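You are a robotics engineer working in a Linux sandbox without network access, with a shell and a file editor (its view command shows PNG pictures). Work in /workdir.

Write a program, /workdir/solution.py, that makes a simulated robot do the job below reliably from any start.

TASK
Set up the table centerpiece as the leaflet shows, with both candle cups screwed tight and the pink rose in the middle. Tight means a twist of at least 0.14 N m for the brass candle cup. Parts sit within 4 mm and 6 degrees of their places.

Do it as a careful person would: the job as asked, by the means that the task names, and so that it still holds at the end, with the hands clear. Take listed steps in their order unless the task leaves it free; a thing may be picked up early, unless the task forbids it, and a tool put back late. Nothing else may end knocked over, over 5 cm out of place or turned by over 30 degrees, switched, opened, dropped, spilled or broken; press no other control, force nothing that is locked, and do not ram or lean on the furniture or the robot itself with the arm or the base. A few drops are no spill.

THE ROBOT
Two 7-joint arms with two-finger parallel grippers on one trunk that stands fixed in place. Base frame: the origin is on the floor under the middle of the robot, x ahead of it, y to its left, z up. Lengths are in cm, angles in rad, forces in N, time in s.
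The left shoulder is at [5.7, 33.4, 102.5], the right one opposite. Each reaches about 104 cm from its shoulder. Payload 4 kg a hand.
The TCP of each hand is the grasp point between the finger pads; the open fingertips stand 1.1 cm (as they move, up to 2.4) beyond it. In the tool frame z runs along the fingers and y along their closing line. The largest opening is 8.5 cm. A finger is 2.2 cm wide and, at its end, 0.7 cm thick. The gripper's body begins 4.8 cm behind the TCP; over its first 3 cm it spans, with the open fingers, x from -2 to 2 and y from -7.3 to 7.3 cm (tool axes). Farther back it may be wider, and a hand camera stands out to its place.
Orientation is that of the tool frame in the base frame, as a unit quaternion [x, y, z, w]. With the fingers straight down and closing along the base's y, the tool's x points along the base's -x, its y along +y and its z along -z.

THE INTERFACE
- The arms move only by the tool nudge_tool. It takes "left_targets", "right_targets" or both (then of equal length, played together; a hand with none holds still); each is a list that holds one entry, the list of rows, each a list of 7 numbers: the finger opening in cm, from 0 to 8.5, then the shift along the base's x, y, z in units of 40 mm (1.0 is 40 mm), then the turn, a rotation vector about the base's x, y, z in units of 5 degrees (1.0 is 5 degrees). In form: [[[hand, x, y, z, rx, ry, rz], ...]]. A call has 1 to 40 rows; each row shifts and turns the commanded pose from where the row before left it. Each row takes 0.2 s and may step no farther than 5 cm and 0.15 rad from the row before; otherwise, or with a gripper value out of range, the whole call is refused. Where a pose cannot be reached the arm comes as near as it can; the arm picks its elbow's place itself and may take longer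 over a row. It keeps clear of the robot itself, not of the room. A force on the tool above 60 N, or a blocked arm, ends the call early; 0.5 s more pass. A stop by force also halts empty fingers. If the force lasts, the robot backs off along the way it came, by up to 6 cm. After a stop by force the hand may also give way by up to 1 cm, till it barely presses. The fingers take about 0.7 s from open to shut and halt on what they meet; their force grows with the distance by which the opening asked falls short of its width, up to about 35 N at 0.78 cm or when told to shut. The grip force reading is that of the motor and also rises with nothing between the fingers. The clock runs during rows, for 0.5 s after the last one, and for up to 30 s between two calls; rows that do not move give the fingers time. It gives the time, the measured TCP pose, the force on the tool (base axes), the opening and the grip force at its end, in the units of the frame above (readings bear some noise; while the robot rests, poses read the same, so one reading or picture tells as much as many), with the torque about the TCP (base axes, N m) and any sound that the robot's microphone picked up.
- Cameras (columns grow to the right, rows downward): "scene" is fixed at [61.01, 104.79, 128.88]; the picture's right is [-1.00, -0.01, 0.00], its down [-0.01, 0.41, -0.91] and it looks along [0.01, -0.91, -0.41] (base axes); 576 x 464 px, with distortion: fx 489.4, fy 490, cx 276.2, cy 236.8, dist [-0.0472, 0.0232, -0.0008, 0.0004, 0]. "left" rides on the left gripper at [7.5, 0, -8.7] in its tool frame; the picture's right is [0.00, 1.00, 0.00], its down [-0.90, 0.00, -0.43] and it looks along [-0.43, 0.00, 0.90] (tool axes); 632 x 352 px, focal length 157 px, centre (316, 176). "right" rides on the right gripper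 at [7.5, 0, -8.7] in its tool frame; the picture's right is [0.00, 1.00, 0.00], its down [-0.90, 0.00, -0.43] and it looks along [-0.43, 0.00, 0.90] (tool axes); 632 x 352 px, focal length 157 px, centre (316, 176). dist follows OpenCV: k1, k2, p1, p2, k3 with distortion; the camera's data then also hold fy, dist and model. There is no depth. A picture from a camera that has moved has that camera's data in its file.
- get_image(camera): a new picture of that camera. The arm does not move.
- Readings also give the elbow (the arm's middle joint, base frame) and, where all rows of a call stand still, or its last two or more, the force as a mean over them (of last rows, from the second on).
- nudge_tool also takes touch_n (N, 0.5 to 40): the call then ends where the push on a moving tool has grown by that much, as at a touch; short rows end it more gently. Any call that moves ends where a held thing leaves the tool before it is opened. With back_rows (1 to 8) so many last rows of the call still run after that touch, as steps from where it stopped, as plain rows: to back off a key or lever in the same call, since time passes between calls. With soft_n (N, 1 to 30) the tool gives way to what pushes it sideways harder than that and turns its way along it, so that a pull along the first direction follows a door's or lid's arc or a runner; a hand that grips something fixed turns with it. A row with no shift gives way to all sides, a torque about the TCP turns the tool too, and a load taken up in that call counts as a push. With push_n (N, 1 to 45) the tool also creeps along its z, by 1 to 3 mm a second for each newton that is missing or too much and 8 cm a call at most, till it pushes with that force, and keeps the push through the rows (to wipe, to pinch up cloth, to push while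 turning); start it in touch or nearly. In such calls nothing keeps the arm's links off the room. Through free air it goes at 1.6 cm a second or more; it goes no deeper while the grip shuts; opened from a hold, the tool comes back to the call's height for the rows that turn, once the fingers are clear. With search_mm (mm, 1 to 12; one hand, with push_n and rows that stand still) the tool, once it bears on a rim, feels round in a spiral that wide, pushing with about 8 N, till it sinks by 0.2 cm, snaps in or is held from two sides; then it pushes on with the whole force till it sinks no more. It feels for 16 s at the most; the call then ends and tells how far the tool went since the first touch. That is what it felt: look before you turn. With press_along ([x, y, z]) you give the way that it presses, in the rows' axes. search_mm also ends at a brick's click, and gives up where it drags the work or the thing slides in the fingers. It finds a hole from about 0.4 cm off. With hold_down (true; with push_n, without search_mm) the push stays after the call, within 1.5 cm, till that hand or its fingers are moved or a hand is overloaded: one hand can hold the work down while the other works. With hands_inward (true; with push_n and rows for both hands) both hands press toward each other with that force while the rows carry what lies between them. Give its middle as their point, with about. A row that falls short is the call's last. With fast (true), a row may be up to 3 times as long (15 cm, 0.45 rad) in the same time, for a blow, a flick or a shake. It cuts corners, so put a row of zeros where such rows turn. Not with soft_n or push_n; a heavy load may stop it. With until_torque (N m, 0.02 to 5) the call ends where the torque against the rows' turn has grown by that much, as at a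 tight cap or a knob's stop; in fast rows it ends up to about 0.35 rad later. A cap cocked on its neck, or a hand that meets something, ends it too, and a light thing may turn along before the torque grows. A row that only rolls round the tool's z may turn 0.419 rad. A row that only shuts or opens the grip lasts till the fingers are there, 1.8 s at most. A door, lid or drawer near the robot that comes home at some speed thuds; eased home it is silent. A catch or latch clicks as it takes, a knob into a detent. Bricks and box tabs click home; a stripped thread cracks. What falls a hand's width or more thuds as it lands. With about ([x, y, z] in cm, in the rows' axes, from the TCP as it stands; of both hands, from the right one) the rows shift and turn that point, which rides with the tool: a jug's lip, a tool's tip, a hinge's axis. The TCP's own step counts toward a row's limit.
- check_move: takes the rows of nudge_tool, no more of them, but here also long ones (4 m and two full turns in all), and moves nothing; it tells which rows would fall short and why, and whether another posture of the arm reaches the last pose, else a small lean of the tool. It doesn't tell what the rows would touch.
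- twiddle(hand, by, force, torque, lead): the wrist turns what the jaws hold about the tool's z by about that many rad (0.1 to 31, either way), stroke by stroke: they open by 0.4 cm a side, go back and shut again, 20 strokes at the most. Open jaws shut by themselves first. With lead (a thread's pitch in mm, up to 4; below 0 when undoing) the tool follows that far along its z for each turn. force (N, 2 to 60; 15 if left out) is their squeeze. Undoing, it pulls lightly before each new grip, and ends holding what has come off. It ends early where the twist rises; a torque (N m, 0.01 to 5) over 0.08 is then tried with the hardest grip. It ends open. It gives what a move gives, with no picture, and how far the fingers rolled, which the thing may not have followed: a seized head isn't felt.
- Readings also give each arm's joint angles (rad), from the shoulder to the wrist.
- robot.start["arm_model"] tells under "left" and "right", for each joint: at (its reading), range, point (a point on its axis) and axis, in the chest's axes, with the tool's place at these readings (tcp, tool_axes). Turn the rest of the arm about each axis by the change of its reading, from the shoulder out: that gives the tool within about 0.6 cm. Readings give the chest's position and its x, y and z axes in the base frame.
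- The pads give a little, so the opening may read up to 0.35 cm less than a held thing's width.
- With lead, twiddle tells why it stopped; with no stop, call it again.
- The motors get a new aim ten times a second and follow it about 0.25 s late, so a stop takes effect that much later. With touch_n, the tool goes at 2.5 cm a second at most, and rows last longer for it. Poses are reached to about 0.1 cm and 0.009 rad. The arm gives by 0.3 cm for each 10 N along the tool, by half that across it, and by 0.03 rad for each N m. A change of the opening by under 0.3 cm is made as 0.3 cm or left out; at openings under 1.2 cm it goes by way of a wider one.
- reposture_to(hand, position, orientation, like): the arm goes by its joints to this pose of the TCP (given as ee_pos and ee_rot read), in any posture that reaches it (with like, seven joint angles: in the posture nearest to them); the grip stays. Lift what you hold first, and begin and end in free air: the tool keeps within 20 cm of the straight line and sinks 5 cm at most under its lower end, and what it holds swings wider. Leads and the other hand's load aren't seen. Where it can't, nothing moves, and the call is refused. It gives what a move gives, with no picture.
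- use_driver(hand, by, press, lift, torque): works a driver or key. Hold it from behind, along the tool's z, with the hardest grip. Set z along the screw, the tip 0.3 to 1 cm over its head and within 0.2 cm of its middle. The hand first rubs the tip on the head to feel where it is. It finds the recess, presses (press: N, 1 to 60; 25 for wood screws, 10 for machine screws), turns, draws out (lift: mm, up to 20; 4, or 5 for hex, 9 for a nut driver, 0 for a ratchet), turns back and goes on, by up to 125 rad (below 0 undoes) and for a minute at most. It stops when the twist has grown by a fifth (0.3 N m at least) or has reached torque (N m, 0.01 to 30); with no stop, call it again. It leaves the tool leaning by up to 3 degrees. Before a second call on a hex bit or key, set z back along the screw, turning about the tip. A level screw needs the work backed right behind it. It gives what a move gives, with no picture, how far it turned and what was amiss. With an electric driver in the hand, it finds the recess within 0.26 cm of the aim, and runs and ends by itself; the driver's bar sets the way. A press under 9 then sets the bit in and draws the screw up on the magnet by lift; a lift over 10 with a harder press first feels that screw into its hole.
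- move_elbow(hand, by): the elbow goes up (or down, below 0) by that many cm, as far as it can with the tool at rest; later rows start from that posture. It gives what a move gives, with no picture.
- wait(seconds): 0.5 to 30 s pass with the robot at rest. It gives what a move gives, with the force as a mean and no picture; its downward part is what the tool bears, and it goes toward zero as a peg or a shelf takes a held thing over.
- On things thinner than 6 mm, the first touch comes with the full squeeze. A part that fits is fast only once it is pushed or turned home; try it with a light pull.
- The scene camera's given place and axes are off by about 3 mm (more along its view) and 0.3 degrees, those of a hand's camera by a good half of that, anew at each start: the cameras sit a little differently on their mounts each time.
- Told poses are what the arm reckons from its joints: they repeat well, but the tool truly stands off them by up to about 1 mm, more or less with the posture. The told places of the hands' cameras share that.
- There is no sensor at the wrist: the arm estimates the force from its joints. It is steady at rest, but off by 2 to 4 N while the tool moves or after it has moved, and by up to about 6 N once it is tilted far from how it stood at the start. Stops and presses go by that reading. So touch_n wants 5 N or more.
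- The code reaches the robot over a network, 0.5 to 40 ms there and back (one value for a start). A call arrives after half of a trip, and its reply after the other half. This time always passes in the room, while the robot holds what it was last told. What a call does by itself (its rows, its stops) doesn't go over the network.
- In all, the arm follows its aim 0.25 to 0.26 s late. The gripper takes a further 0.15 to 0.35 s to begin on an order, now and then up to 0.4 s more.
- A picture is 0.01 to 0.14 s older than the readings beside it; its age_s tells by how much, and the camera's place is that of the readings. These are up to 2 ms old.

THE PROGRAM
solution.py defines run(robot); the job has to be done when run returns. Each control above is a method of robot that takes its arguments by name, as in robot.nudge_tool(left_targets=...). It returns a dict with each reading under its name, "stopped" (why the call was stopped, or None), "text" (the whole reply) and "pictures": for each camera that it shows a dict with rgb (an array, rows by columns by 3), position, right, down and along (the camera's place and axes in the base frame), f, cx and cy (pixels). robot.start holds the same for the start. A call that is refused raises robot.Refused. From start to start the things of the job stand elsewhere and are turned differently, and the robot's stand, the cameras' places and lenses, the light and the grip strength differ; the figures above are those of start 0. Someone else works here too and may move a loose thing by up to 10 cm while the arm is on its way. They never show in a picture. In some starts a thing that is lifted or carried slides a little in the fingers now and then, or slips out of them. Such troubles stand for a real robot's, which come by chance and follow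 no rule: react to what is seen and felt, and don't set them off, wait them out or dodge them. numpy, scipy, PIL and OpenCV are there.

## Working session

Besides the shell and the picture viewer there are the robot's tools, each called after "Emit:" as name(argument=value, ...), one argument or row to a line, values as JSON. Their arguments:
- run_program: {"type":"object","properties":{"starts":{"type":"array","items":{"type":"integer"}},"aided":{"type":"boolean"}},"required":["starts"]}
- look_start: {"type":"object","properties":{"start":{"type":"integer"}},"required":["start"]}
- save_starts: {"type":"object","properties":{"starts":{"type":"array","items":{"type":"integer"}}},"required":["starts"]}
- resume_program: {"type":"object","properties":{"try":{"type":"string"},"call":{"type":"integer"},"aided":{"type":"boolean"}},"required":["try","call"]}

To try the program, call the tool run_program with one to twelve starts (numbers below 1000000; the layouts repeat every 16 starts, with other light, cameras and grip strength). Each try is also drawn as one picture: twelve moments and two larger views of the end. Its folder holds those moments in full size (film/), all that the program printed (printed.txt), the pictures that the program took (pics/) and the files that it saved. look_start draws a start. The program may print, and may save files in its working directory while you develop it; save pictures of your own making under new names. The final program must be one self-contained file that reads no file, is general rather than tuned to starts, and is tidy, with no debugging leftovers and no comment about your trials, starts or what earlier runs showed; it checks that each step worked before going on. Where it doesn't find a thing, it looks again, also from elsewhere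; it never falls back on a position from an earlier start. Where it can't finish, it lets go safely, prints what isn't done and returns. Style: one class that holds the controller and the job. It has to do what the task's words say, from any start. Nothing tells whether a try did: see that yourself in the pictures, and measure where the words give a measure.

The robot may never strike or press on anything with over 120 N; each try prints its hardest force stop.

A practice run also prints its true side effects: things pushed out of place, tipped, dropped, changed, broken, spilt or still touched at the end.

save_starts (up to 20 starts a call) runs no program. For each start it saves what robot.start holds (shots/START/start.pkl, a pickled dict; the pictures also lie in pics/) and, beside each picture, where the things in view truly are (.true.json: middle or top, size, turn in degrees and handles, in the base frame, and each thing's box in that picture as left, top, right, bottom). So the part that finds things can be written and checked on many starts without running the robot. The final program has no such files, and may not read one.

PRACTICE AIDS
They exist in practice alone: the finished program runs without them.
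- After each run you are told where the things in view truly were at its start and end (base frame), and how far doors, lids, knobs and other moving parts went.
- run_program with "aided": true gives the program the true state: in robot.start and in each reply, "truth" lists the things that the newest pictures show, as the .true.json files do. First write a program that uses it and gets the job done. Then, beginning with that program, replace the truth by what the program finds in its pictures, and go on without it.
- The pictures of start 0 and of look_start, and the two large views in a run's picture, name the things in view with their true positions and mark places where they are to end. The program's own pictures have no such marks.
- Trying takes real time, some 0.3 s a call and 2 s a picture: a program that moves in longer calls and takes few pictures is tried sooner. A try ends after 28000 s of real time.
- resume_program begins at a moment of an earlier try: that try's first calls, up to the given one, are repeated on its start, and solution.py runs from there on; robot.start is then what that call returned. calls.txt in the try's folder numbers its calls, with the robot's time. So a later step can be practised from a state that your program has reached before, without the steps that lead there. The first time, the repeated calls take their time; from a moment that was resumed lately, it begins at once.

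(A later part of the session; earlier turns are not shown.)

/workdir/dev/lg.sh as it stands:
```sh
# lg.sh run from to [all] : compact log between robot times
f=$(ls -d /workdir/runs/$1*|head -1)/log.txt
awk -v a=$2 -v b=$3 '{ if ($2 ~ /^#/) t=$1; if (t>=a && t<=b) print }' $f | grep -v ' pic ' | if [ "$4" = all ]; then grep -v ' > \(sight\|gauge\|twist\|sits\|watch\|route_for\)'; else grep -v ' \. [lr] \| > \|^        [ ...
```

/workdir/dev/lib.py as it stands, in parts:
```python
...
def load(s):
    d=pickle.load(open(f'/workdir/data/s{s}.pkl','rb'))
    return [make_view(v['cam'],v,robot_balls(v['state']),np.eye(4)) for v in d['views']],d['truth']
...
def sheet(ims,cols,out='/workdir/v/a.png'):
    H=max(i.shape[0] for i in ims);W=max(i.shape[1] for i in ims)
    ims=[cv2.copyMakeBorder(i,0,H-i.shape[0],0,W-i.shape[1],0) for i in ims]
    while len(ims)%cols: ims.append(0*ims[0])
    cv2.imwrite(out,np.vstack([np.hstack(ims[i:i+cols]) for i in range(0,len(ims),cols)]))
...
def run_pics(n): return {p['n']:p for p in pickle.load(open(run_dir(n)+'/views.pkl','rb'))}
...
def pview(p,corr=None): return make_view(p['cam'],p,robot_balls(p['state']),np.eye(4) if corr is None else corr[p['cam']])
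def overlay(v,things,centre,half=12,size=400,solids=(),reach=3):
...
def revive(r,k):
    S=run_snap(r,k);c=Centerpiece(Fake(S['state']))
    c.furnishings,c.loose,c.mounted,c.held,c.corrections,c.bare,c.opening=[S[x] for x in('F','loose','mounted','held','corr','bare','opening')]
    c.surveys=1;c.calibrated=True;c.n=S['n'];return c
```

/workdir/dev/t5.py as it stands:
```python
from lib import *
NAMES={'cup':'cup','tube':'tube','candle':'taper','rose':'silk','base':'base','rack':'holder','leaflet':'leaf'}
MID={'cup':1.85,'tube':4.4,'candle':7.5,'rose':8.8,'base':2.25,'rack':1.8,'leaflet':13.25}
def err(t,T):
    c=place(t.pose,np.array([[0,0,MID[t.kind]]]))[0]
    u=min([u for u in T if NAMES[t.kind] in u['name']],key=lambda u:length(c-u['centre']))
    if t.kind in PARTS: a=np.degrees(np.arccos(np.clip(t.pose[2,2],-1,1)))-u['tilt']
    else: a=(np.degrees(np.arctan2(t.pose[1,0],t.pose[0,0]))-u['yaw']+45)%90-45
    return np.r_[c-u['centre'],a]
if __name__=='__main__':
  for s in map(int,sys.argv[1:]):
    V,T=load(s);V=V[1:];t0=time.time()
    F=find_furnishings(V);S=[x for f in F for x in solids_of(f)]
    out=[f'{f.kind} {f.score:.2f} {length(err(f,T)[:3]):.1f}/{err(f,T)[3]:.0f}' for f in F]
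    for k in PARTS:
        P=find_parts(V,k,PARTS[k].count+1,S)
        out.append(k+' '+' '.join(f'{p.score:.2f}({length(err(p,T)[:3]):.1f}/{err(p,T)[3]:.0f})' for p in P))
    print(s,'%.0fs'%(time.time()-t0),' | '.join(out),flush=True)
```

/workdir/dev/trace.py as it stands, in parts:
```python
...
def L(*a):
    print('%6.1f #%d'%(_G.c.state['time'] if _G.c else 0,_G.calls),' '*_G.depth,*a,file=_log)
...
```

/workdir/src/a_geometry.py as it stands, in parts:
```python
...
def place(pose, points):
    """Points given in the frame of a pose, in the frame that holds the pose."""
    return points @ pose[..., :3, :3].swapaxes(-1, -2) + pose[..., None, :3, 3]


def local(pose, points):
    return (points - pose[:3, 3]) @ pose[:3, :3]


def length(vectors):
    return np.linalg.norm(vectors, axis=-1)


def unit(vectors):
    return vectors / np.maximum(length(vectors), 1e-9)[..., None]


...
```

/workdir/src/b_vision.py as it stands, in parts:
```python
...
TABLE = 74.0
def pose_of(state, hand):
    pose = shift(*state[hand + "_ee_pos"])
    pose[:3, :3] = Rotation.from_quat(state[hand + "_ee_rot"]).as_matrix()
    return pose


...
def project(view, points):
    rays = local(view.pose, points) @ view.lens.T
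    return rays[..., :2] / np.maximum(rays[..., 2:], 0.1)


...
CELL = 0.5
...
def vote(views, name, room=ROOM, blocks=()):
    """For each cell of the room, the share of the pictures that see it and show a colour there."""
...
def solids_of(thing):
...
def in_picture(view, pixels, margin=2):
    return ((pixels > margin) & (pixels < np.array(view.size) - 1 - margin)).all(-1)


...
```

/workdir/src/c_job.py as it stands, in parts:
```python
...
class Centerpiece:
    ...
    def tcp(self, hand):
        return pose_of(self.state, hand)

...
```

```bash
cd /workdir && grep -n "slipped" runs/031_start9/log.txt | head; t=$(grep "slipped" runs/031_start9/log.txt | head -1 | awk '{print int($1)}'); sh dev/lg.sh 031_start9 $((t-25)) $((t+3)) all | cut -c1-200;  sh dev/lg.sh 031_start9 $((t+60)) $((t+130)) all | grep -v ' \. ' | cut -c1-200 | head -40
```

```text
345: 484.7 #260  ! pick RuntimeError('the tube slipped out of the fingers') 
 462.3 #242 . l 18 {'touch_n': 5.5} [76.05 17.08 83.22] w2.11 F [-1.3 0.4 0.5] T [0.1 0.17 0.25] stopped in row 18 (left hand): the force on the tool changed 
 462.3 #242 > let_go 
 463.6 #243 . l 2 [76.05 17.08 83.21] w4.00 F [-1.3 0.3 0.1] T [0.1 0.15 0.26] 
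 465.1 #244 . l 5 [74.49 17.51 89.] w4.00 F [-0.4 0.6 -1.5] T [0.01 0.02 -0.22] 
 466.1 #245 . l 2 [74.51 17.5 93.98] w4.00 F [-0.4 0.4 -0.8] T [0.05 -0.13 0.23] 
 466.1 #248 < sits True tube@[76.26 17.05 79.53] t0.1 ERR[-0.04 0.05 -0.07] 0.1 sup0.54
 466.1 #248 > choose tube
 466.1 #248 < choose left tube@[65.27 35.39 78.41] t0.0 ERR[-0.03 0.09 0.01] 0.0 sup0.79 -> 0.0 h6.6 t15 c-0.2 arc0
 466.1 #248 > pick 
 472.0 #249 . r 20 [41.95 -30. 107.02] w2.99 F [0.9 0.8 0.8] T [-0.19 -0.04 0.14] 
 474.6 #250 . l 10 [63.41 35.38 94.76] w4.00 F [-1. -0.5 -0.2] T [0.14 -0.04 0.17] 
 474.6 #252 < sight tube@[65.31 35.34 78.41] t0.0 ERR[0.01 0.04 0.01] 0.0 sup0.88
 475.9 #253 . l 4 [63.39 35.33 87.76] w4.00 F [0.1 0. -0.4] T [0.21 0.07 -0.02] 
 475.9 #255 < sight tube@[65.31 35.36 78.42] t0.0 ERR[0.01 0.06 0.02] 0.0 sup0.87
 476.9 #256 . l 2 [63.86 35.39 86.38] w4.00 F [-0.5 -0.1 -0.7] T [0.01 -0.01 0.05] 
 479.4 #257 . l 10 {'touch_n': 9} [64.96 35.43 81.99] w4.00 F [-0.6 0.6 0.3] T [0.1 0.05 -0.11] 
 480.9 #258 . l 2 [64.97 35.37 82.03] w2.16 F [-1.1 0.8 0.5] T [-0.05 -0.06 -0.1] 
 483.4 #259 . l 6 [64.9 35.36 85.92] w2.16 F [-0.1 0.3 -1.2] T [0.06 0. -0.08] 
 484.7 #260 . l 4 [65.03 35.44 91.05] w0.00 F [-0.5 0.4 0.] T [0.14 -0.07 -0.04] stopped in row 4 (left hand): the held thing left the tool; 
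 484.7 #260 ! pick RuntimeError('the tube slipped out of the fingers') 
 484.7 #260 > survey 
 557.0 #310 < sight tube@[60.07 31.28 75.09] t90.8 ERR[-0.03 -0.02 -0.01] 0.8 sup0.92
 558.4 #313 < sight tube@[60.06 31.3 75.09] t90.8 ERR[-0.04 -0. -0.01] 0.8 sup0.97
 566.3 #318 < route_for_held 0.0 c0.8 arc0
 566.3 #318 > mount 
 575.8 #320 < watch True
 575.8 #323 < gauge False tube@[71.47 12.25 88.28] t0.5 ERR[0.07 0.05 -0.12] -177.5 sup0.80 h7.3 t76 | seen tube@[71.44 12.29 88.28] t1.2 ERR[0.04 0.09 -0.12] -176.8 sup-1.00 | base@[71.35 12.18 76.21
 580.0 #328 < gauge False tube@[71.38 12.27 83.15] t0.1 ERR[-0.02 0.07 -0.25] -178.9 sup0.77 h7.4 t76 | seen tube@[71.35 12.31 83.15] t0.7 ERR[-0.05 0.11 -0.25] -178.3 sup-1.00 | base@[71.35 12.18 76.
 585.3 #330 > let_go 
 589.2 #336 < sits True tube@[71.34 12.13 79.44] t0.3 ERR[0.04 0.03 -0.16] -179.7 sup0.87
 589.2 #336 > choose tube
 589.2 #336 < choose left tube@[59.71 23.57 78.41] t0.0 ERR[0.01 0.07 0.01] 0.0 sup0.74 -> -7.0 h6.6 t15 c-0.2 arc0
 589.2 #336 > pick 
 597.2 #340 < sight tube@[59.69 23.57 78.41] t0.0 ERR[-0.01 0.07 0.01] 0.0 sup0.75
 598.6 #343 < sight tube@[59.69 23.56 78.4] t0.0 ERR[-0.01 0.06 0.] 0.0 sup0.83
 607.3 #348 < route_for_held -7.0 c-0.1 arc0
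 607.3 #348 > mount 
 613.2 #350 < watch True
 613.2 #353 < gauge False tube@[66.36 7.25 88.5] t0.6 ERR[-0.04 0.05 0.] -0.4 sup0.71 h6.7 t15 | seen tube@[66.4 7.25 88.5] t1.4 ERR[-0. 0.05 0.] 0.4 sup-1.00 | base@[71.37 12.15 76.2] t0.0 ERR[0.07 0
```

```bash
cd /workdir/dev && cat t9.py; python - <<'E'
from lib import *
P=run_pics('031_start9');c=revive('031_start9',313)
print(c.n)
t=[p for p in c.loose if p.kind=='tube' and p.pose[2,2]<.9][0]
print(t.pose)
ims=[]
m=place(t.pose,np.array([[0,0,4.4]]))[0]
for n in range(c.n-17,c.n+3):
    v=pview(P[n],c.corrections)
    if in_picture(v,project(v,m[None]))[0]:
        im=overlay(v,[],m,half=7,size=380)
        q=project(v,t.pose[None,:3,3])[0];cc=project(v,m[None])[0]
        d=local(v.pose,m[None])[0,2];k=380/(2*7*v.lens[0,0]/d)
        cv2.circle(im,tuple(int(x) for x in 190+k*(q-cc)*1.25),4,(0,0,255),-1)
        cv2.putText(im,'%d %s'%(n,P[n]['cam']),(5,15),0,.5,(0,0,255));ims.append(im)
sheet(ims[-15:],5)
E
```

```text
from lib import *
r,k=sys.argv[1],int(sys.argv[2]);c=revive(r,k);P=run_pics(r);ctr=np.array(eval(sys.argv[3]));N=int(sys.argv[4]) if len(sys.argv)>4 else 14
t=min(c.standing()+([c.held.part] if c.held else []),key=lambda t:length(place(t.pose,np.array([[0,0,{'rose':8.8,'tube':4.4,'candle':7.5}.get(t.kind,1.8)]]))[0]-ctr))
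ims=[]
for n in range(c.n-N+1,c.n+1):
    v=pview(P[n],c.corrections)
    if in_picture(v,project(v,ctr[None]),-30)[0] and local(v.pose,ctr[None])[0,2]>2:
        ims.append(overlay(v,[t],ctr,half=11,size=310,solids=[s for o,s in c.occluders() if o is not t]))
sheet(ims,5)
79
[[-0.01 -0.86  0.5  57.84]
 [-0.01  0.51  0.86 27.48]
 [-1.    0.   -0.01 75.15]
 [ 0.    0.    0.    1.  ]]
```

View /workdir/v/a.png

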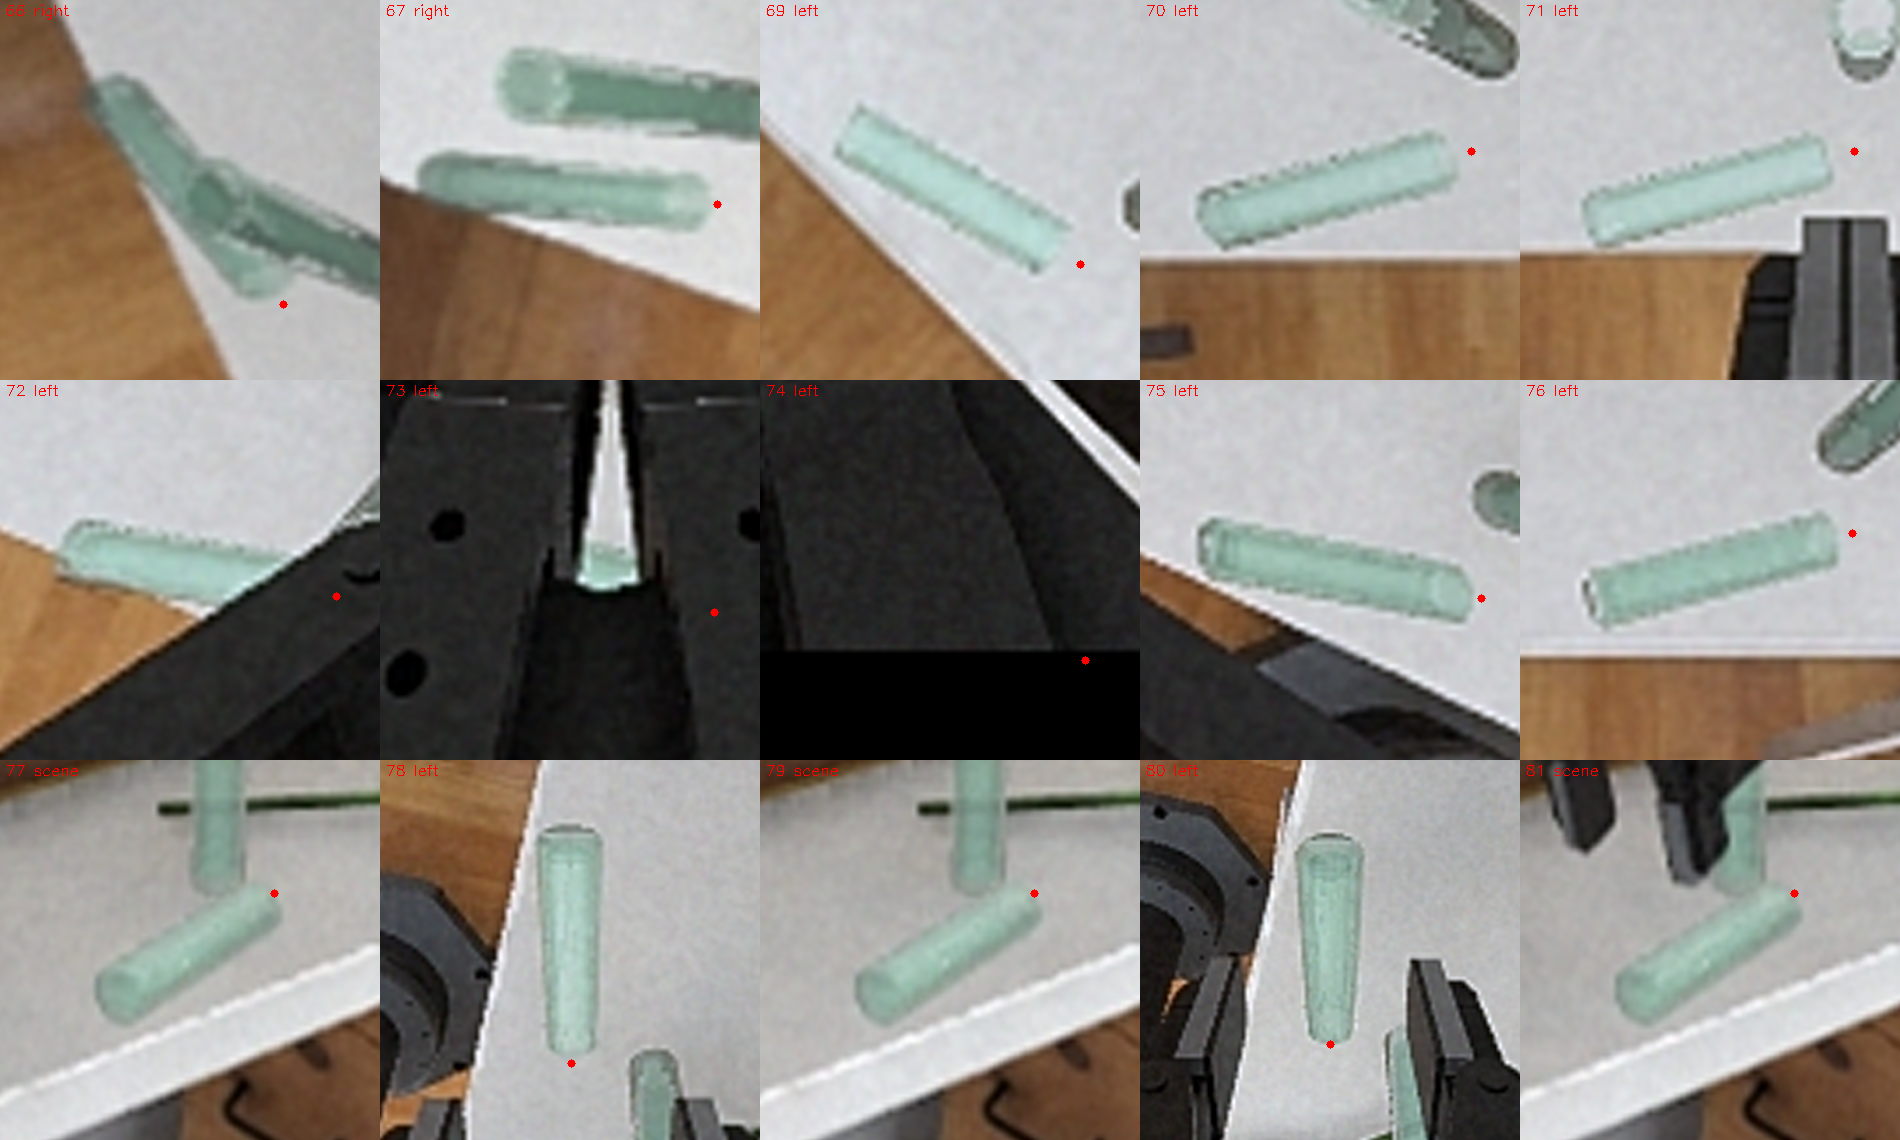

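```bash
cd /workdir/dev && grep -A16 '< survey' ../runs/031_start15/log.txt | grep rose | cut -c1-150 | head -12; ls ../runs/031_start15/snap* | tail -2; python - <<'E'
from lib import *
import subprocess
c=revive('031_start15',9999)
print([ (p.kind,p.pose) for p in c.loose])
E
k=$(ls ../runs/031_start15/snap* | tail -1 | sed 's/.*snap0*//; s/.pkl//'); python t9.py 031_start15 $k '[32.6,-8.4,74]'
```

```text
        rose@[45.06 -7.87 83.43] t0.9 ERR[-0.04 -0.07  0.03] -0.1 sup0.76 sc0.61
        rose@[32.49 -8.53 73.79] t78.0 ERR[-0.11 -0.13 -0.21] 3.0 sup0.64 sc0.59
        rose@[ 50.04 -12.86  83.42] t1.3 ERR[-0.06 -0.06  0.02] 0.3 sup0.83 P sc0.58 cpu8.6
        rose@[32.58 -8.03 74.01] t79.0 ERR[-0.02  0.37  0.01] 4.0 sup0.64 sc0.56
        rose@[72.71 13.03 84.59] t0.0 ERR[-0.29 -0.57 -0.01] -4.0 sup0.68 sc0.61
        rose@[67.73  8.12 84.59] t0.0 ERR[ 0.43  0.12 -0.01] -6.0 sup0.75 P sc0.58 cpu7.7
 793.2 #499  > choose rose
 793.2 #499  ! choose RuntimeError('no rose can be brought to its place') 
        rose@[32.29 -7.27 73.65] t84.7 ERR[-0.31  1.13 -0.35] 9.7 sup0.47 sc0.59
        rose@[72.68 13.1  84.6 ] t0.0 ERR[-0.32 -0.5   0.  ] -4.0 sup0.72 sc0.61
        rose@[67.7   8.19 84.6 ] t0.0 ERR[0.4  0.19 0.  ] -6.0 sup0.73 P sc0.58 cpu8.1
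 859.5 #546  > choose rose
../runs/031_start15/snap0588.pkl
../runs/031_start15/snap0633.pkl
[('rose', array([[ -0.01,  -1.  ,  -0.02,  32.71],
       [  0.19,  -0.03,   0.98, -16.89],
       [ -0.98,   0.01,   0.19,  72.18],
       [  0.  ,   0.  ,   0.  ,   1.  ]]))]
```

View /workdir/v/a.png

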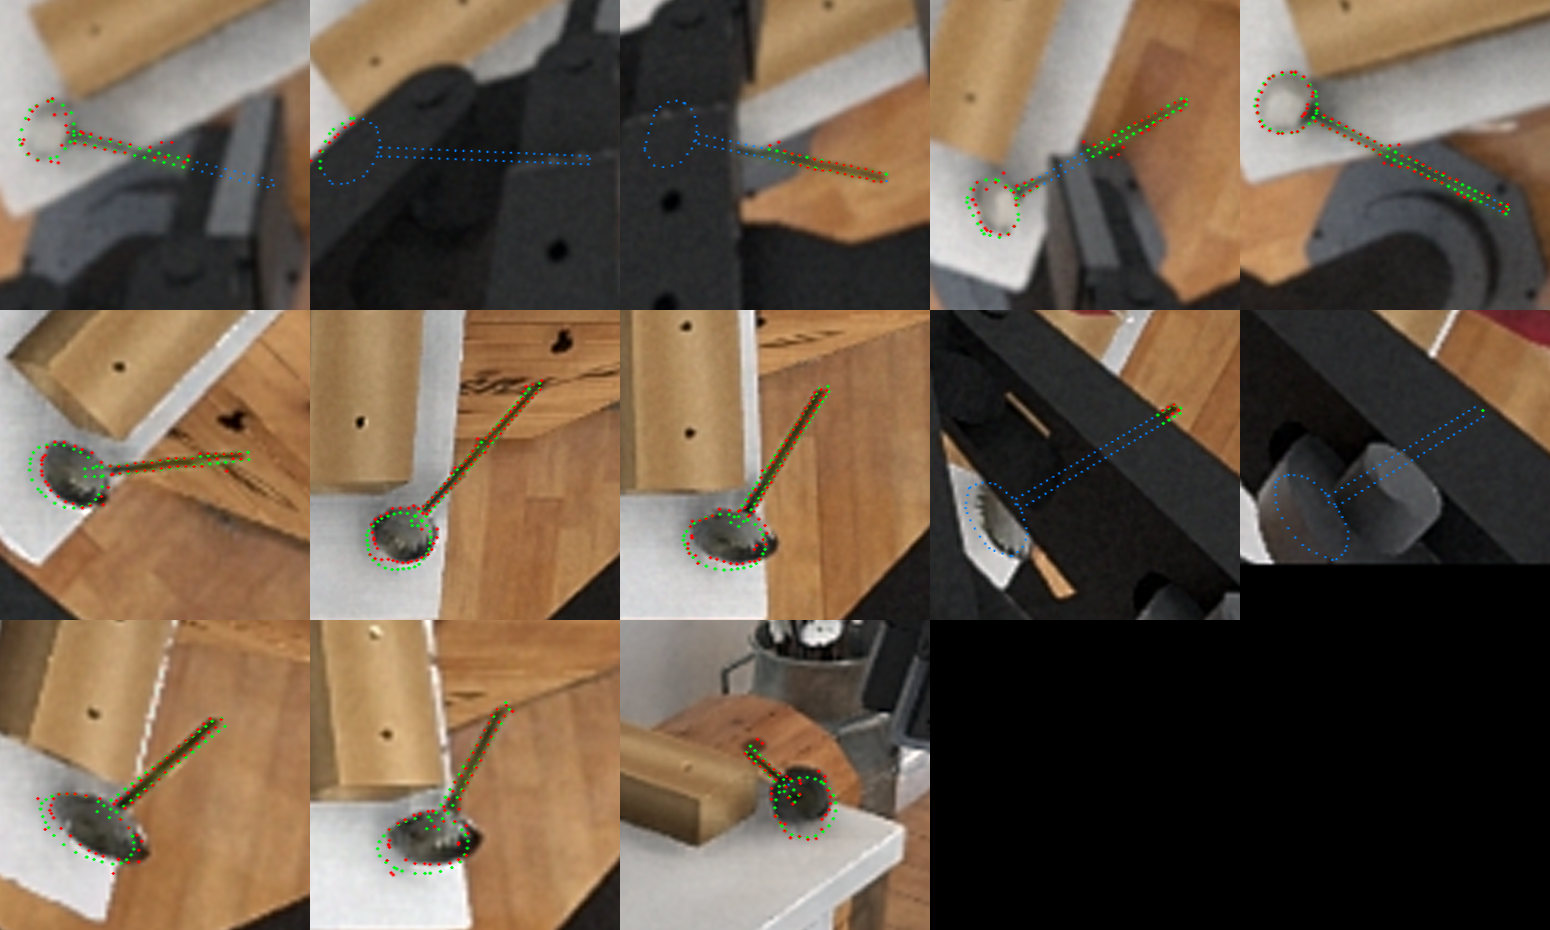

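```bash
cd /workdir/dev && cat > t11.py <<'E'
from lib import *
ims=[]
for s in range(16):
    F,A,C=pickle.load(open(f'/workdir/data/fit{s}.pkl','rb'));V,T=load(s);V=V[1:]
    floor = np.array([[0,-70, TABLE], [150,100, TABLE + .1]])
    b=vote(V,"grey",floor,[solids_of(b)[0] for b in F[:3]]).share[...,0]
    im=cv2.cvtColor((b*255).astype(np.uint8),cv2.COLOR_GRAY2BGR)
    for t in F:
        so=solids_of(t)[-1];p=place(so.pose,np.array([[-1,-1,0],[1,-1,0],[1,1,0],[-1,1,0]])*so.half)
        cv2.polylines(im,[((p[:,:2]-floor[0,:2])/CELL)[:,::-1].astype(np.int32)],True,(0,0,255))
    ims.append(im[::-1,::-1].copy())
sheet(ims,4)
E
python t11.py; cat t6.py; sed -n 1,40p ../shots/15/pics/*scene*.true.json | cut -c1-600 | head -20
```

```text
from t5 import *
MOUNTS={'left':np.array([.2]*3+[.003]*3),'right':np.array([.2]*3+[.003]*3),'scene':np.array([.3,.3,.6]+[.006]*3)}
def owned(th): return [(t,s) for t in th for s in solids_of(t)]
def slack(t):
    if t.kind not in PARTS: return t.pose,np.array([2,2,.02,1e-4,1e-4,.1])
    mid=t.pose@shift(z=np.mean(PARTS[t.kind].shows))
    if abs(t.pose[2,2])>.99: return mid,np.array([1,1,.05,*[.02 if t.kind=='rose' else .004]*2,1e-4])
    return mid,np.array([1,1,1,.1,.1,1e-4])
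def settle(t,F):
    if t.pose[2,2]>.99:
        inrack=any(f.kind=='rack' and distance(solids_of(f)[0],np.r_[t.pose[:2,3],TABLE+2])<0 for f in F)
        t.pose[2,3]=TABLE+inrack*{'rose':.6}.get(t.kind,1.2)
    if t.pose[2,2]<-.99: t.pose[2,3]=TABLE+17.6
if __name__=='__main__':
  E=[]
  for s in map(int,sys.argv[1:]):
    V,T=load(s);V=V[1:];t0=time.time()
    F=find_furnishings(V);S=[x for f in F for x in solids_of(f)];B=F[:3]
    refine(B,V,owned(F),[slack(b) for b in B],(6,4,3,2,2),MOUNTS)
    out=[];A=[]
    for k in PARTS:
        P=find_parts(V,k,PARTS[k].count+1+(k=='rose'),S)
        for p in P:
            settle(p,F);refine([p],V,owned(F),[slack(p)],(4,3,2,2))
            ex='' if k!='rose' else ',h%.2f,p%.2f'%(seen_share(V,'petals',head_points(p.pose)),seen_share(V,'pink',head_points(p.pose)))
            e=length(err(p,T)[:3])
            if k=='rose' or p is P[-1] or p is P[-2]: out.append(f'{k[0:2]} {p.score:.2f},{p.support:.2f},{p.matched:.0f}{ex}({e:.1f})'+(str(p.pose[:3,3].round()) if e>5 and p.score>.35 else ''))
        A+=P[:PARTS[k].count]
    C=refine(B+A,V,owned(F+A),[slack(b) for b in B+A],(3,2,2),MOUNTS)
    print(s,'%.0fs'%(time.time()-t0),' '.join(out),flush=True)
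    E+=[(s,t.kind,err(t,T),t.support) for t in B+A]
    pickle.dump((F,A,C),open(f'/workdir/data/fit{s}.pkl','wb'))
  pickle.dump(E,open(f'/tmp/E{sys.argv[1]}.pkl','wb'))
{"time_s": 0.0, "things": [{"name": "centerpiece base", "centre": [67.9, 8.5, 76.2], "size": [38.0, 8.5, 4.5], "yaw": -135.0, "tilt": 0, "foot_top_z": [74.0, 78.5], "box": [141, 251, 285, 338]}, {"name": "glass tube vase", "centre": [84.1, 43.0, 78.4], "size": [2.2, 2.2, 8.8], "yaw": 122.0, "tilt": 0, "foot_top_z": [74.0, 82.8], "box": [120, 351, 138, 400]}, {"name": "white silk rose", "centre": [32.6, -8.4, 74.0], "size": [4.2, 4.2, 17.6], "yaw": -177.0, "tilt": 75, "foot_top_z": [69.3, 78.7], "box": [345, 252, 368, 273]}, {"name": "glass tube vase", "centre": [79.8, 10.3, 78.4], "size": [2.2
```

View /workdir/v/a.png

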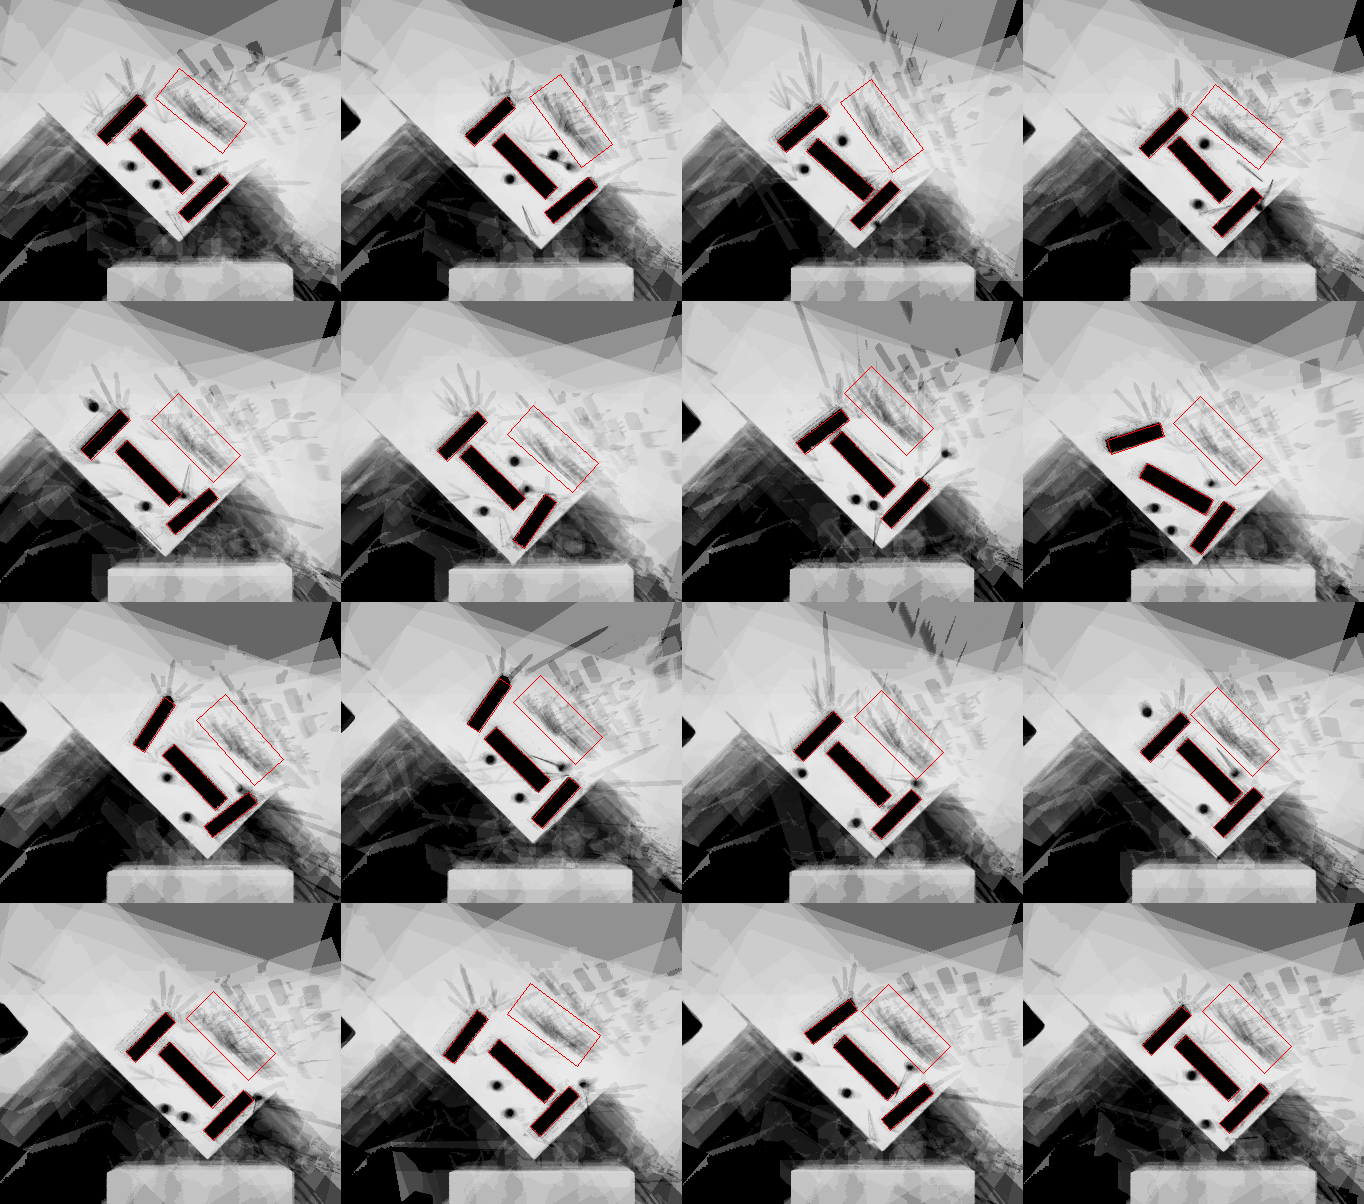

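```bash
cd /workdir && grep -n " ! " runs/031_start10/log.txt runs/031_start14/log.txt | cut -c1-160; cd dev; cat > fin.py <<'E'
# final truth tilts, and the program's own lean estimates
import pickle,glob,sys,re
for d in sorted(glob.glob('/workdir/runs/%s_*'%sys.argv[1])):
    P=pickle.load(open(d+'/views.pkl','rb'));T={}
    for p in P[-16:]:
        for u in p.get('truth') or []: T[u['name'],tuple(round(x) for x in u['centre'])]=u
    log=open(d+'/log.txt').read()
    print(d[-11:],[(k[0][:5],u['tilt']) for k,u in T.items() if u['tilt']>0],'sets',len(re.findall(r'> mount',log)),'aside',len(re.findall('> put_aside',log)), 'leans',' '.join('%s/%.0f'%(a,float(a)-float(b)) for a,b in re.findall(r'< sits \w+ rose@\[[^]]*\] t([\d.]+) ERR\[[^]]*\] (-?[\d.]+)',log)))
E
python fin.py 031
```

```text
runs/031_start10/log.txt:130: 145.3 #103   ! screw RuntimeError('the left arm fell short') 
runs/031_start10/log.txt:136: 151.1 #107  ! mount RuntimeError('the left arm fell short') 
runs/031_start10/log.txt:344: 356.7 #278  ! mount RuntimeError('the cup does not go into its place') 
runs/031_start10/log.txt:399: 431.5 #327  ! mount RuntimeError('the left arm has no clear way') 
runs/031_start10/log.txt:536: 555.6 #438  ! mount RuntimeError('the cup does not go into its place') 
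runs/031_start14/log.txt:655: 767.1 #478  ! mount RuntimeError('the rose does not go into its place') 
runs/031_start14/log.txt:774: 896.1 #565  ! pick RuntimeError('the rose slipped out of the fingers') 
031_start10 [('white', 4), ('pink ', 4), ('white', 4)] sets 14 aside 1 leans 3.6/4 3.2/4 4.0/4 4.2/4 3.9/4 4.2/4
031_start11 [('white', 5), ('pink ', 4), ('white', 4)] sets 13 aside 0 leans 5.7/7 3.6/4 4.3/5 5.2/7 5.2/7 3.7/4 4.0/4 4.7/5 4.0/4
031_start12 [('white', 4), ('pink ', 4), ('white', 4)] sets 12 aside 1 leans 5.6/7 3.9/4 5.5/7 3.7/4 3.4/4 4.0/4 4.1/4 4.5/4
031_start13 [('white', 3), ('pink ', 3), ('white', 4)] sets 12 aside 0 leans 5.2/7 3.3/3 4.0/4 5.3/7 3.6/3 3.5/3 4.5/4 3.3/3
031_start14 [('white', 5), ('pink ', 4), ('white', 3)] sets 11 aside 0 leans 3.8/3 3.8/3 4.5/5 4.2/4 4.5/4 5.0/5 4.4/3
031_start15 [('white', 75), ('pink ', 6), ('white', 4)] sets 9 aside 0 leans 4.3/4 4.6/6 5.4/6 4.3/4 5.7/6 4.4/4 5.9/6 4.0/4 5.6/6 4.4/4
/031_start3 [('white', 5), ('pink ', 3), ('white', 4)] sets 10 aside 0 leans 3.7/3 4.3/5 4.2/4 3.7/4 4.5/5 3.5/3
/031_start6 [('white', 4), ('pink ', 3), ('white', 7)] sets 14 aside 3 leans 3.2/4 5.7/7 5.1/7 5.6/7 3.8/3 5.7/7 5.5/7 5.9/7 3.7/3 4.5/4
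/031_start8 [('white', 3), ('pink ', 3), ('white', 3)] sets 10 aside 0 leans 3.2/3 3.4/3 3.0/3 3.6/3 3.3/3 3.9/3
/031_start9 [('glass', 180), ('white', 7), ('white', 4), ('pink ', 1), ('pink ', 1), ('pink ', 84)] sets 13 aside 3 leans 5.3/7 4.3/7 4.2/4 4.0/4 4.2/4
```

```bash
cd /workdir/dev; cat ex2.py; cat > t12.py <<'E'
from lib import *
import re
for d in sorted(glob.glob('/workdir/runs/%s_*'%sys.argv[1])):
    r=d.split('/')[-1];L=open(d+'/log.txt').read().split('\n');P=None
    for i,l in enumerate(L):
        if '< sits' in l and ' rose@' in l and any('let_go' in x for x in L[i-9:i]):
            P=P or pickle.load(open(d+'/views.pkl','rb'));P_={p['n']:p for p in P}
            k=int(re.search(r'#(\d+)',l)[1]);c=revive(r+'/',k) if 0 else None
            S=pickle.load(open(d+'/snap%04d.pkl'%k,'rb'));(kd,spot),part=list(S['mounted'].items())[-1]
            j=max(x for x in range(i) if '< gauge' in L[x]);kg=int(re.search(r'#(\d+)',L[j])[1]);G=pickle.load(open(d+'/snap%04d.pkl'%kg,'rb'))
            hand=G['held'].hand;tcp=pose_of(G['state'],hand)
            T=[u for n in range(S['n']-2,S['n']+1) for u in P_[n]['truth']]
            tube=min([u for u in T if 'tube' in u['name']],key=lambda u:length(np.array(u['centre'][:2])-part.pose[:2,3]))
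            u=min([u for u in T if 'silk' in u['name']],key=lambda u:length(np.array(u['centre'][:2])-part.pose[:2,3]))
            off=np.array(u['centre'])-tube['centre'];fz=unit(tcp[:3,2]*[1,1,0]);fy=np.cross([0,0,1],fz)
            rows=[x for x in L[j:i] if ' . ' in x]
            lg=max(x for x in range(i) if 'let_go' in L[x]);last=L[lg-1]
            err=np.array([float(x) for x in re.search(r'ERR\[([^]]*)\]',L[j])[1].split()])
            print(r[4:].ljust(8),k,hand[0],'tilt',u['tilt'],'dir %4.0f'%np.degrees(np.arctan2(off@fy,off@fz)),re.search(r'h[\d.]+ t\d+',L[j])[0],'err',np.array([err@fz,err@fy,err[2]]) if length(err)<1 else '-','tube',(part.pose[:3,3]-tube['centre'])@np.array([fz,fy]).T,'stopped'*('stopped' in last),re.search(r'F \[[^]]*\]',last)[0],re.search(r'w[\d.]+',last)[0])
E
python t12.py 031
```

```text
def run(robot):
    np.set_printoptions(precision=2, suppress=True)
    c=Centerpiece(robot);h='left';c.opening[h]=0.0
    def tr(tag):
        T=robot.get_image(camera='scene')['truth']
        print(tag,c.tcp(h)[:3,3],np.round(c.state[h+'_ft_force'],1),[(u['centre'],u['tilt'],u['foot_top_z'][0]) for u in T if ('silk' in u['name'] or 'tube' in u['name']) and abs(u['centre'][1]-13.4)<2 and abs(u['centre'][0]-72)<2])
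    tr('start')
    p=c.tcp(h)
    c.move(h,[shift(0.0,0.17,88.2-p[2,3])@p],stride=0.2)
    c.call('wait',seconds=1);tr('down')
    c.move(h,[shift(z=-0.2)@c.tcp(h)],stride=0.04)
    c.call('wait',seconds=1);tr('touch')
    foot=np.array([72.1,13.4,75.8]);q=shift(*foot)@spin(np.radians(0.8)*np.array([0.3,0.95,0]))@shift(*-foot)@c.tcp(h)
    c.move(h,[shift(z=-0.03)@q],stride=0.04);c.call('wait',seconds=1);tr('lean')
    c.grip(h,1.3);tr('open')
    c.call('wait',seconds=3);tr('wait')
    c.grip(h,3.0);c.call('wait',seconds=10);tr('wide')
    c.move(h,[c.tcp(h)@shift(z=-6)],stride=1);c.call('wait',seconds=30);tr('back')Traceback (most recent call last):
  File "/workdir/dev/t12.py", line 10, in <module>
    j=max(x for x in range(i) if '< gauge' in L[x]);kg=int(re.search(r'#(\d+)',L[j])[1]);G=pickle.load(open(d+'/snap%04d.pkl'%kg,'rb'))
                                                                                                       ~~~~^^^^^^^^^^^^^^^^^^^^^^^^^^^
FileNotFoundError: [Errno 2] No such file or directory: '/workdir/runs/031_start10/snap0899.pkl'
```

```bash
cd /workdir/dev; sed -i "s/G=pickle.load(open(d+'\/snap%04d.pkl'%kg,'rb'))/G=pickle.load(open([f for f in sorted(glob.glob(d+'\/snap*')) if int(f[-8:-4])<=kg][-1],'rb'))/" t12.py; python t12.py 031 | sed 's/  */ /g'
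```

```text
start10 908 r tilt 4 dir 32 h8.4 t84 err [-0.02 -0.02 0.07] tube [0.04 0.02] F [-0.1 3. -3. ] w0.41
start10 963 l tilt 4 dir 42 h10.5 t94 err [ 0.05 0.04 -0.07] tube [0.05 0.09] F [ 1.8 -1.2 3.7] w0.41
start10 1004 l tilt 4 dir 179 h11.9 t86 err [ 0.1 -0.02 0.32] tube [ 0.09 -0. ] F [-0.4 -0.6 6.8] w0.41
start11 426 r tilt 1 dir -167 h12.1 t72 err [0. 0. 0.01] tube [-6.93 -4.98] F [ 0.3 -0.1 2.1] w0.41
start11 477 l tilt 4 dir -143 h12.2 t84 err [ 0.04 -0.07 0.18] tube [ 0.04 -0.04] F [-3.4 2.7 2.7] w0.41
start11 523 r tilt 5 dir 37 h11.8 t83 err [ 0.06 -0.08 0.23] tube [-0.04 -0.06] F [ 0.2 -1. 2.3] w0.41
start11 568 l tilt 5 dir 73 h12.3 t83 err [ 0.01 -0.02 -0.24] tube [ 0. -0.07] F [-3. 1.7 2.2] w0.41
start11 599 l tilt 5 dir 73 h12.1 t85 err [ 0.06 -0.01 -0.22] tube [ 0. -0.07] F [-4.1 1.8 0. ] w0.41
start11 630 l tilt 4 dir -39 h12.0 t94 err [-0.01 -0. -0.2 ] tube [ 0.04 -0.12] F [-2.5 1.8 3. ] w0.41
start12 427 r tilt 1 dir -144 h10.7 t84 err [0.1 0.03 0.09] tube [-5.6 -6.44] F [-1.5 1. -1.3] w0.40
start12 464 l tilt 4 dir -139 h11.8 t84 err [ 0.12 -0.02 0.19] tube [0.01 0.02] F [ 1.2 2.4 -0.7] w0.40
start12 509 r tilt 4 dir -175 h12.3 t73 err [0.12 0. 0.38] tube [0.01 0.01] stopped F [-0.5 -0.1 -0.2] w0.40
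start12 560 l tilt 4 dir -129 h12.2 t84 err [0.09 0. 0.01] tube [0.1 0.06] F [ 1.3 1.3 -2.2] w0.40
start12 601 r tilt 4 dir -117 h12.2 t71 err [ 0.13 0.02 -0.13] tube [ 0.06 -0.07] F [ 0.3 0.1 -0.8] w0.40
start13 402 r tilt 1 dir -166 h12.8 t84 err [ 0.02 -0.01 -0.09] tube [-6.84 -5.12] F [-0.6 2.8 -3.5] w0.40
start13 443 r tilt 3 dir 178 h12.8 t84 err [ 0. 0. -0.08] tube [-0.04 -0.1 ] F [-0.5 2.4 -2.1] w0.40
start13 488 r tilt 4 dir -115 h12.1 t72 err [ 0.02 -0.01 -0. ] tube [ 0.01 -0.09] F [-0.4 1.3 -1.3] w0.40
start13 539 l tilt 4 dir -78 h11.7 t85 err [ 0.06 -0.01 0.35] tube [ 0.06 -0.06] F [ 0. -2.3 5.7] w0.40
start13 580 l tilt 3 dir -122 h11.9 t84 err [ 0.08 -0.04 -0.02] tube [ 0.13 -0.08] F [ 1.2 -4.9 3.7] w0.40
start14 549 l tilt 3 dir -6 h11.7 t96 err - tube [ 0.14 -0.04] stopped F [0.7 0.3 1.9] w0.39
start14 648 l tilt 5 dir -81 h12.3 t87 err [ 0.09 -0.07 -0.13] tube [0.19 0.05] F [1. 1. 0.7] w0.39
start14 693 l tilt 4 dir -156 h12.0 t95 err [0.11 0.04 0.38] tube [ 0.17 -0.06] F [0.9 2. 3.2] w0.39
start15 414 l tilt 4 dir 103 h12.2 t85 err [0.13 0.03 0.94] tube [-0.03 -0.19] stopped F [4.3 1.1 5.1] w0.40
start15 451 r tilt 6 dir -168 h12.2 t72 err [-0.04 -0. -0.11] tube [-0.15 -0.01] F [-3.7 -0.4 -2.4] w0.40
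start3 395 r tilt 3 dir -88 h8.5 t84 err [0.02 0.11 0.05] tube [-0.04 -0.02] F [2. 0.6 0.9] w0.40
start3 451 l tilt 5 dir -158 h11.8 t84 err [-0.08 0.02 0.22] tube [-0.04 0.01] F [-0.1 2. 0.6] w0.40
start3 508 r tilt 4 dir -85 h12.0 t84 err [-0.04 0.08 0.1 ] tube [-0.05 0.06] F [2.6 0.8 2. ] w0.40
start6 404 r tilt 4 dir 149 h10.6 t84 err [0.1 0.01 0.08] tube [0.13 0.11] F [ 1.8 -2.4 2.9] w0.38
start6 448 r tilt 4 dir 174 h11.9 t84 err [0.08 0.14 0.08] tube [0.08 0.15] F [ 0.3 -2.2 2.1] w0.38
start6 505 l tilt 4 dir -150 h12.0 t84 err [-0. 0.06 0.23] tube [-0.03 0.17] F [ 2.4 0.5 -1.6] w0.38
start6 578 r tilt 4 dir 174 h12.3 t84 err [ 0.03 0.03 -0.03] tube [0.08 0.15] F [ 0.2 -1.9 -0.2] w0.38
start6 638 l tilt 3 dir 105 h12.1 t84 err [ 0.01 0. -0.14] tube [0.05 0.09] F [ 1.3 -0.1 -3.7] w0.38
start6 682 r tilt 3 dir 69 h12.1 t83 err [ 0.05 0.01 -0.11] tube [0.1 0.05] F [ 0.8 -2.8 0.3] w0.38
start6 713 r tilt 7 dir 74 h12.0 t85 err [ 0.03 0.08 -0.09] tube [0.06 0.13] F [-0.3 -3.1 0.2] w0.38
start8 405 r tilt 3 dir -97 h12.2 t84 err [-0.04 0.07 0.02] tube [ 0.02 -0.04] F [-0.4 -1.8 0.5] w0.39
start8 444 l tilt 3 dir -26 h11.9 t83 err [0.03 0.04 0.16] tube [ 0.06 -0.09] F [-0.4 1.3 2.3] w0.39
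start8 475 l tilt 3 dir -91 h11.9 t84 err [0.11 0.01 0.06] tube [ 0.02 -0.16] F [0.8 1.4 0. ] w0.39
start9 470 l tilt 84 dir -79 h12.9 t94 err [ 0.46 -0. -0.32] tube [-6.94 -4.94] F [-0.4 1.1 -3.2] w0.35Traceback (most recent call last):
  File "/workdir/dev/t12.py", line 13, in <module>
    tube=min([u for u in T if 'tube' in u['name']],key=lambda u:length(np.array(u['centre'][:2])-part.pose[:2,3]))
ValueError: min() iterable argument is empty
```

```bash
cd /workdir; sh dev/lg.sh 031_start6 1060 1135 all | cut -c1-190 | tail -32; ls runs/031_start6/snap07*; sed -n '700,712p' runs/031_start6/calls.txt | cut -c1-150
```

```text
1091.3 #677 . r 2 [61.89 5.48 88.11] w3.01 F [1.3 -2.5 0.5] T [0.06 0.22 0.75] 
1093.0 #678 . r 5 [56.18 7.04 88.89] w3.01 F [0.3 -3.5 0.1] T [0.17 0.18 0.69] 
1094.0 #679 . r 2 [56.13 7.13 93.84] w3.01 F [-0.4 -1.2 -0.3] T [0.14 0.19 0.35] 
1094.0 #682 < sits True rose@[64.04 5.37 84.47] t5.7 ERR[0.14 0.07 -0.13] -1.3 sup0.78
1094.0 #682 > choose rose
1094.0 #682 < choose right rose@[64.04 5.37 84.47] t5.7 ERR[0.14 0.07 -0.13] -1.3 sup0.78 -> -7.0 h12.0 t84 c2.5 arc0
1094.0 #682 > pick 
1101.5 #683 . l 24 [42.03 50.13 107.03] w3.01 F [-1.1 -3.6 -0.5] T [0.54 -0.07 -0.06] 
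1102.6 #684 . r 3 [57.1 7.65 95.85] w3.01 F [-0.6 -2.9 -0.3] T [0.15 -0.03 0.68] 
1102.6 #686 < sight rose@[64.06 5.35 84.48] t5.7 ERR[0.16 0.05 -0.12] -1.3 sup0.71
1104.1 #687 . r 4 [57.18 7.63 88.87] w3.01 F [-1.3 -2. 0.4] T [0.18 0.36 0.59] 
1104.1 #689 < sight rose@[63.91 5.32 84.5] t5.7 ERR[0.01 0.02 -0.1] -1.3 sup0.70
1105.1 #690 . r 2 [58.4 7.18 88.61] w3.01 F [-0.6 -0.8 0.9] T [-0.01 0.36 0.27] 
1107.6 #691 . r 10 {'touch_n': 9} [62.74 5.94 87.86] w3.01 F [-0.4 -2. 1.8] T [0.14 0.64 0.47] 
1109.1 #692 . r 2 [62.72 5.96 87.92] w0.38 F [0.1 -2.2 2.1] T [0.1 0.57 0.43] 
1110.8 #693 . r 6 [62.68 5.96 91.88] w0.38 F [0. -3.5 -1.3] T [0.15 0.03 0.61] 
1112.2 #694 . r 4 [62.67 5.96 96.97] w0.38 F [0.8 -2.8 -0.8] T [0.13 0.14 0.54] 
1112.2 #694 < route_for_held -7.0 c1.3 arc0
1112.2 #694 > mount 
1113.5 #695 . r 4 [62.03 5.45 102.7] w0.38 F [1.4 -3.1 -0.7] T [0.19 0.12 0.57] 
1118.9 #696 . l 24 [65.59 25.16 93.39] w3.01 F [2.9 -2.1 -1.9] T [-0.34 0.33 -0.63] 
1118.9 #696 < watch True
1118.9 #699 < gauge False rose@[63.54 5.06 99.34] t1.3 ERR[0.04 0.06 -0.06] 0.3 sup0.64 h12.0 t86 | seen rose@[63.54 5.06 99.34] t1.3 ERR[0.04 0.06 -0.06] 0.3 sup-1.00 | base@[68.48 9.93 76.
1121.2 #700 . r 4 {'touch_n': 9} [61.96 5.43 99.05] w0.38 F [0.4 -2.1 2.] T [0.15 0.69 0.53] 
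1122.4 #701 . r 3 {'touch_n': 9} [61.88 5.36 97.3] w0.38 F [1.5 -2.5 1.1] T [0.14 0.49 0.55] 
1122.4 #704 < gauge False rose@[63.45 4.97 94.01] t0.2 ERR[0.05 0.07 -0.09] 0.2 sup0.67 h12.0 t85 | seen rose@[63.45 4.97 94.01] t0.2 ERR[0.05 0.07 -0.09] 0.2 sup-1.00 | base@[68.48 9.93 76.
1123.6 #705 . r 2 {'touch_n': 9} [61.93 5.4 96.51] w0.38 F [0.4 -1.5 1.2] T [0.27 0.51 0.54] 
1129.5 #706 . r 27 {'touch_n': 5.5} [62.01 5.42 88.5] w0.38 F [-0.1 -3. -0.2] T [0.2 0.29 0.95] 
1131.2 #707 . r 6 {'touch_n': 5.5} [61.91 5.37 88.06] w0.38 F [-0.3 -3.1 0.2] T [0.31 0.28 0.78] 
1131.2 #707 > let_go 
1132.7 #708 . r 2 [61.91 5.37 88.06] w3.01 F [-0.3 -3.1 0.3] T [0.3 0.27 0.77] 
1134.4 #709 . r 5 [56.15 7.03 88.49] w3.01 F [2.2 -2.2 1.5] T [0.39 0.46 0.47] 
runs/031_start6/snap0701.pkl
runs/031_start6/snap0713.pkl
runs/031_start6/snap0761.pkl
700 1121.2 s nudge_tool
701 1122.4 s nudge_tool
702 1122.4 s get_image
703 1122.4 s get_image
704 1122.4 s get_image
705 1123.6 s nudge_tool
706 1129.5 s nudge_tool
707 1131.2 s nudge_tool
708 1132.7 s nudge_tool
709 1134.4 s nudge_tool
710 1135.3 s nudge_tool
711 1135.3 s get_image
712 1135.3 s get_image
```

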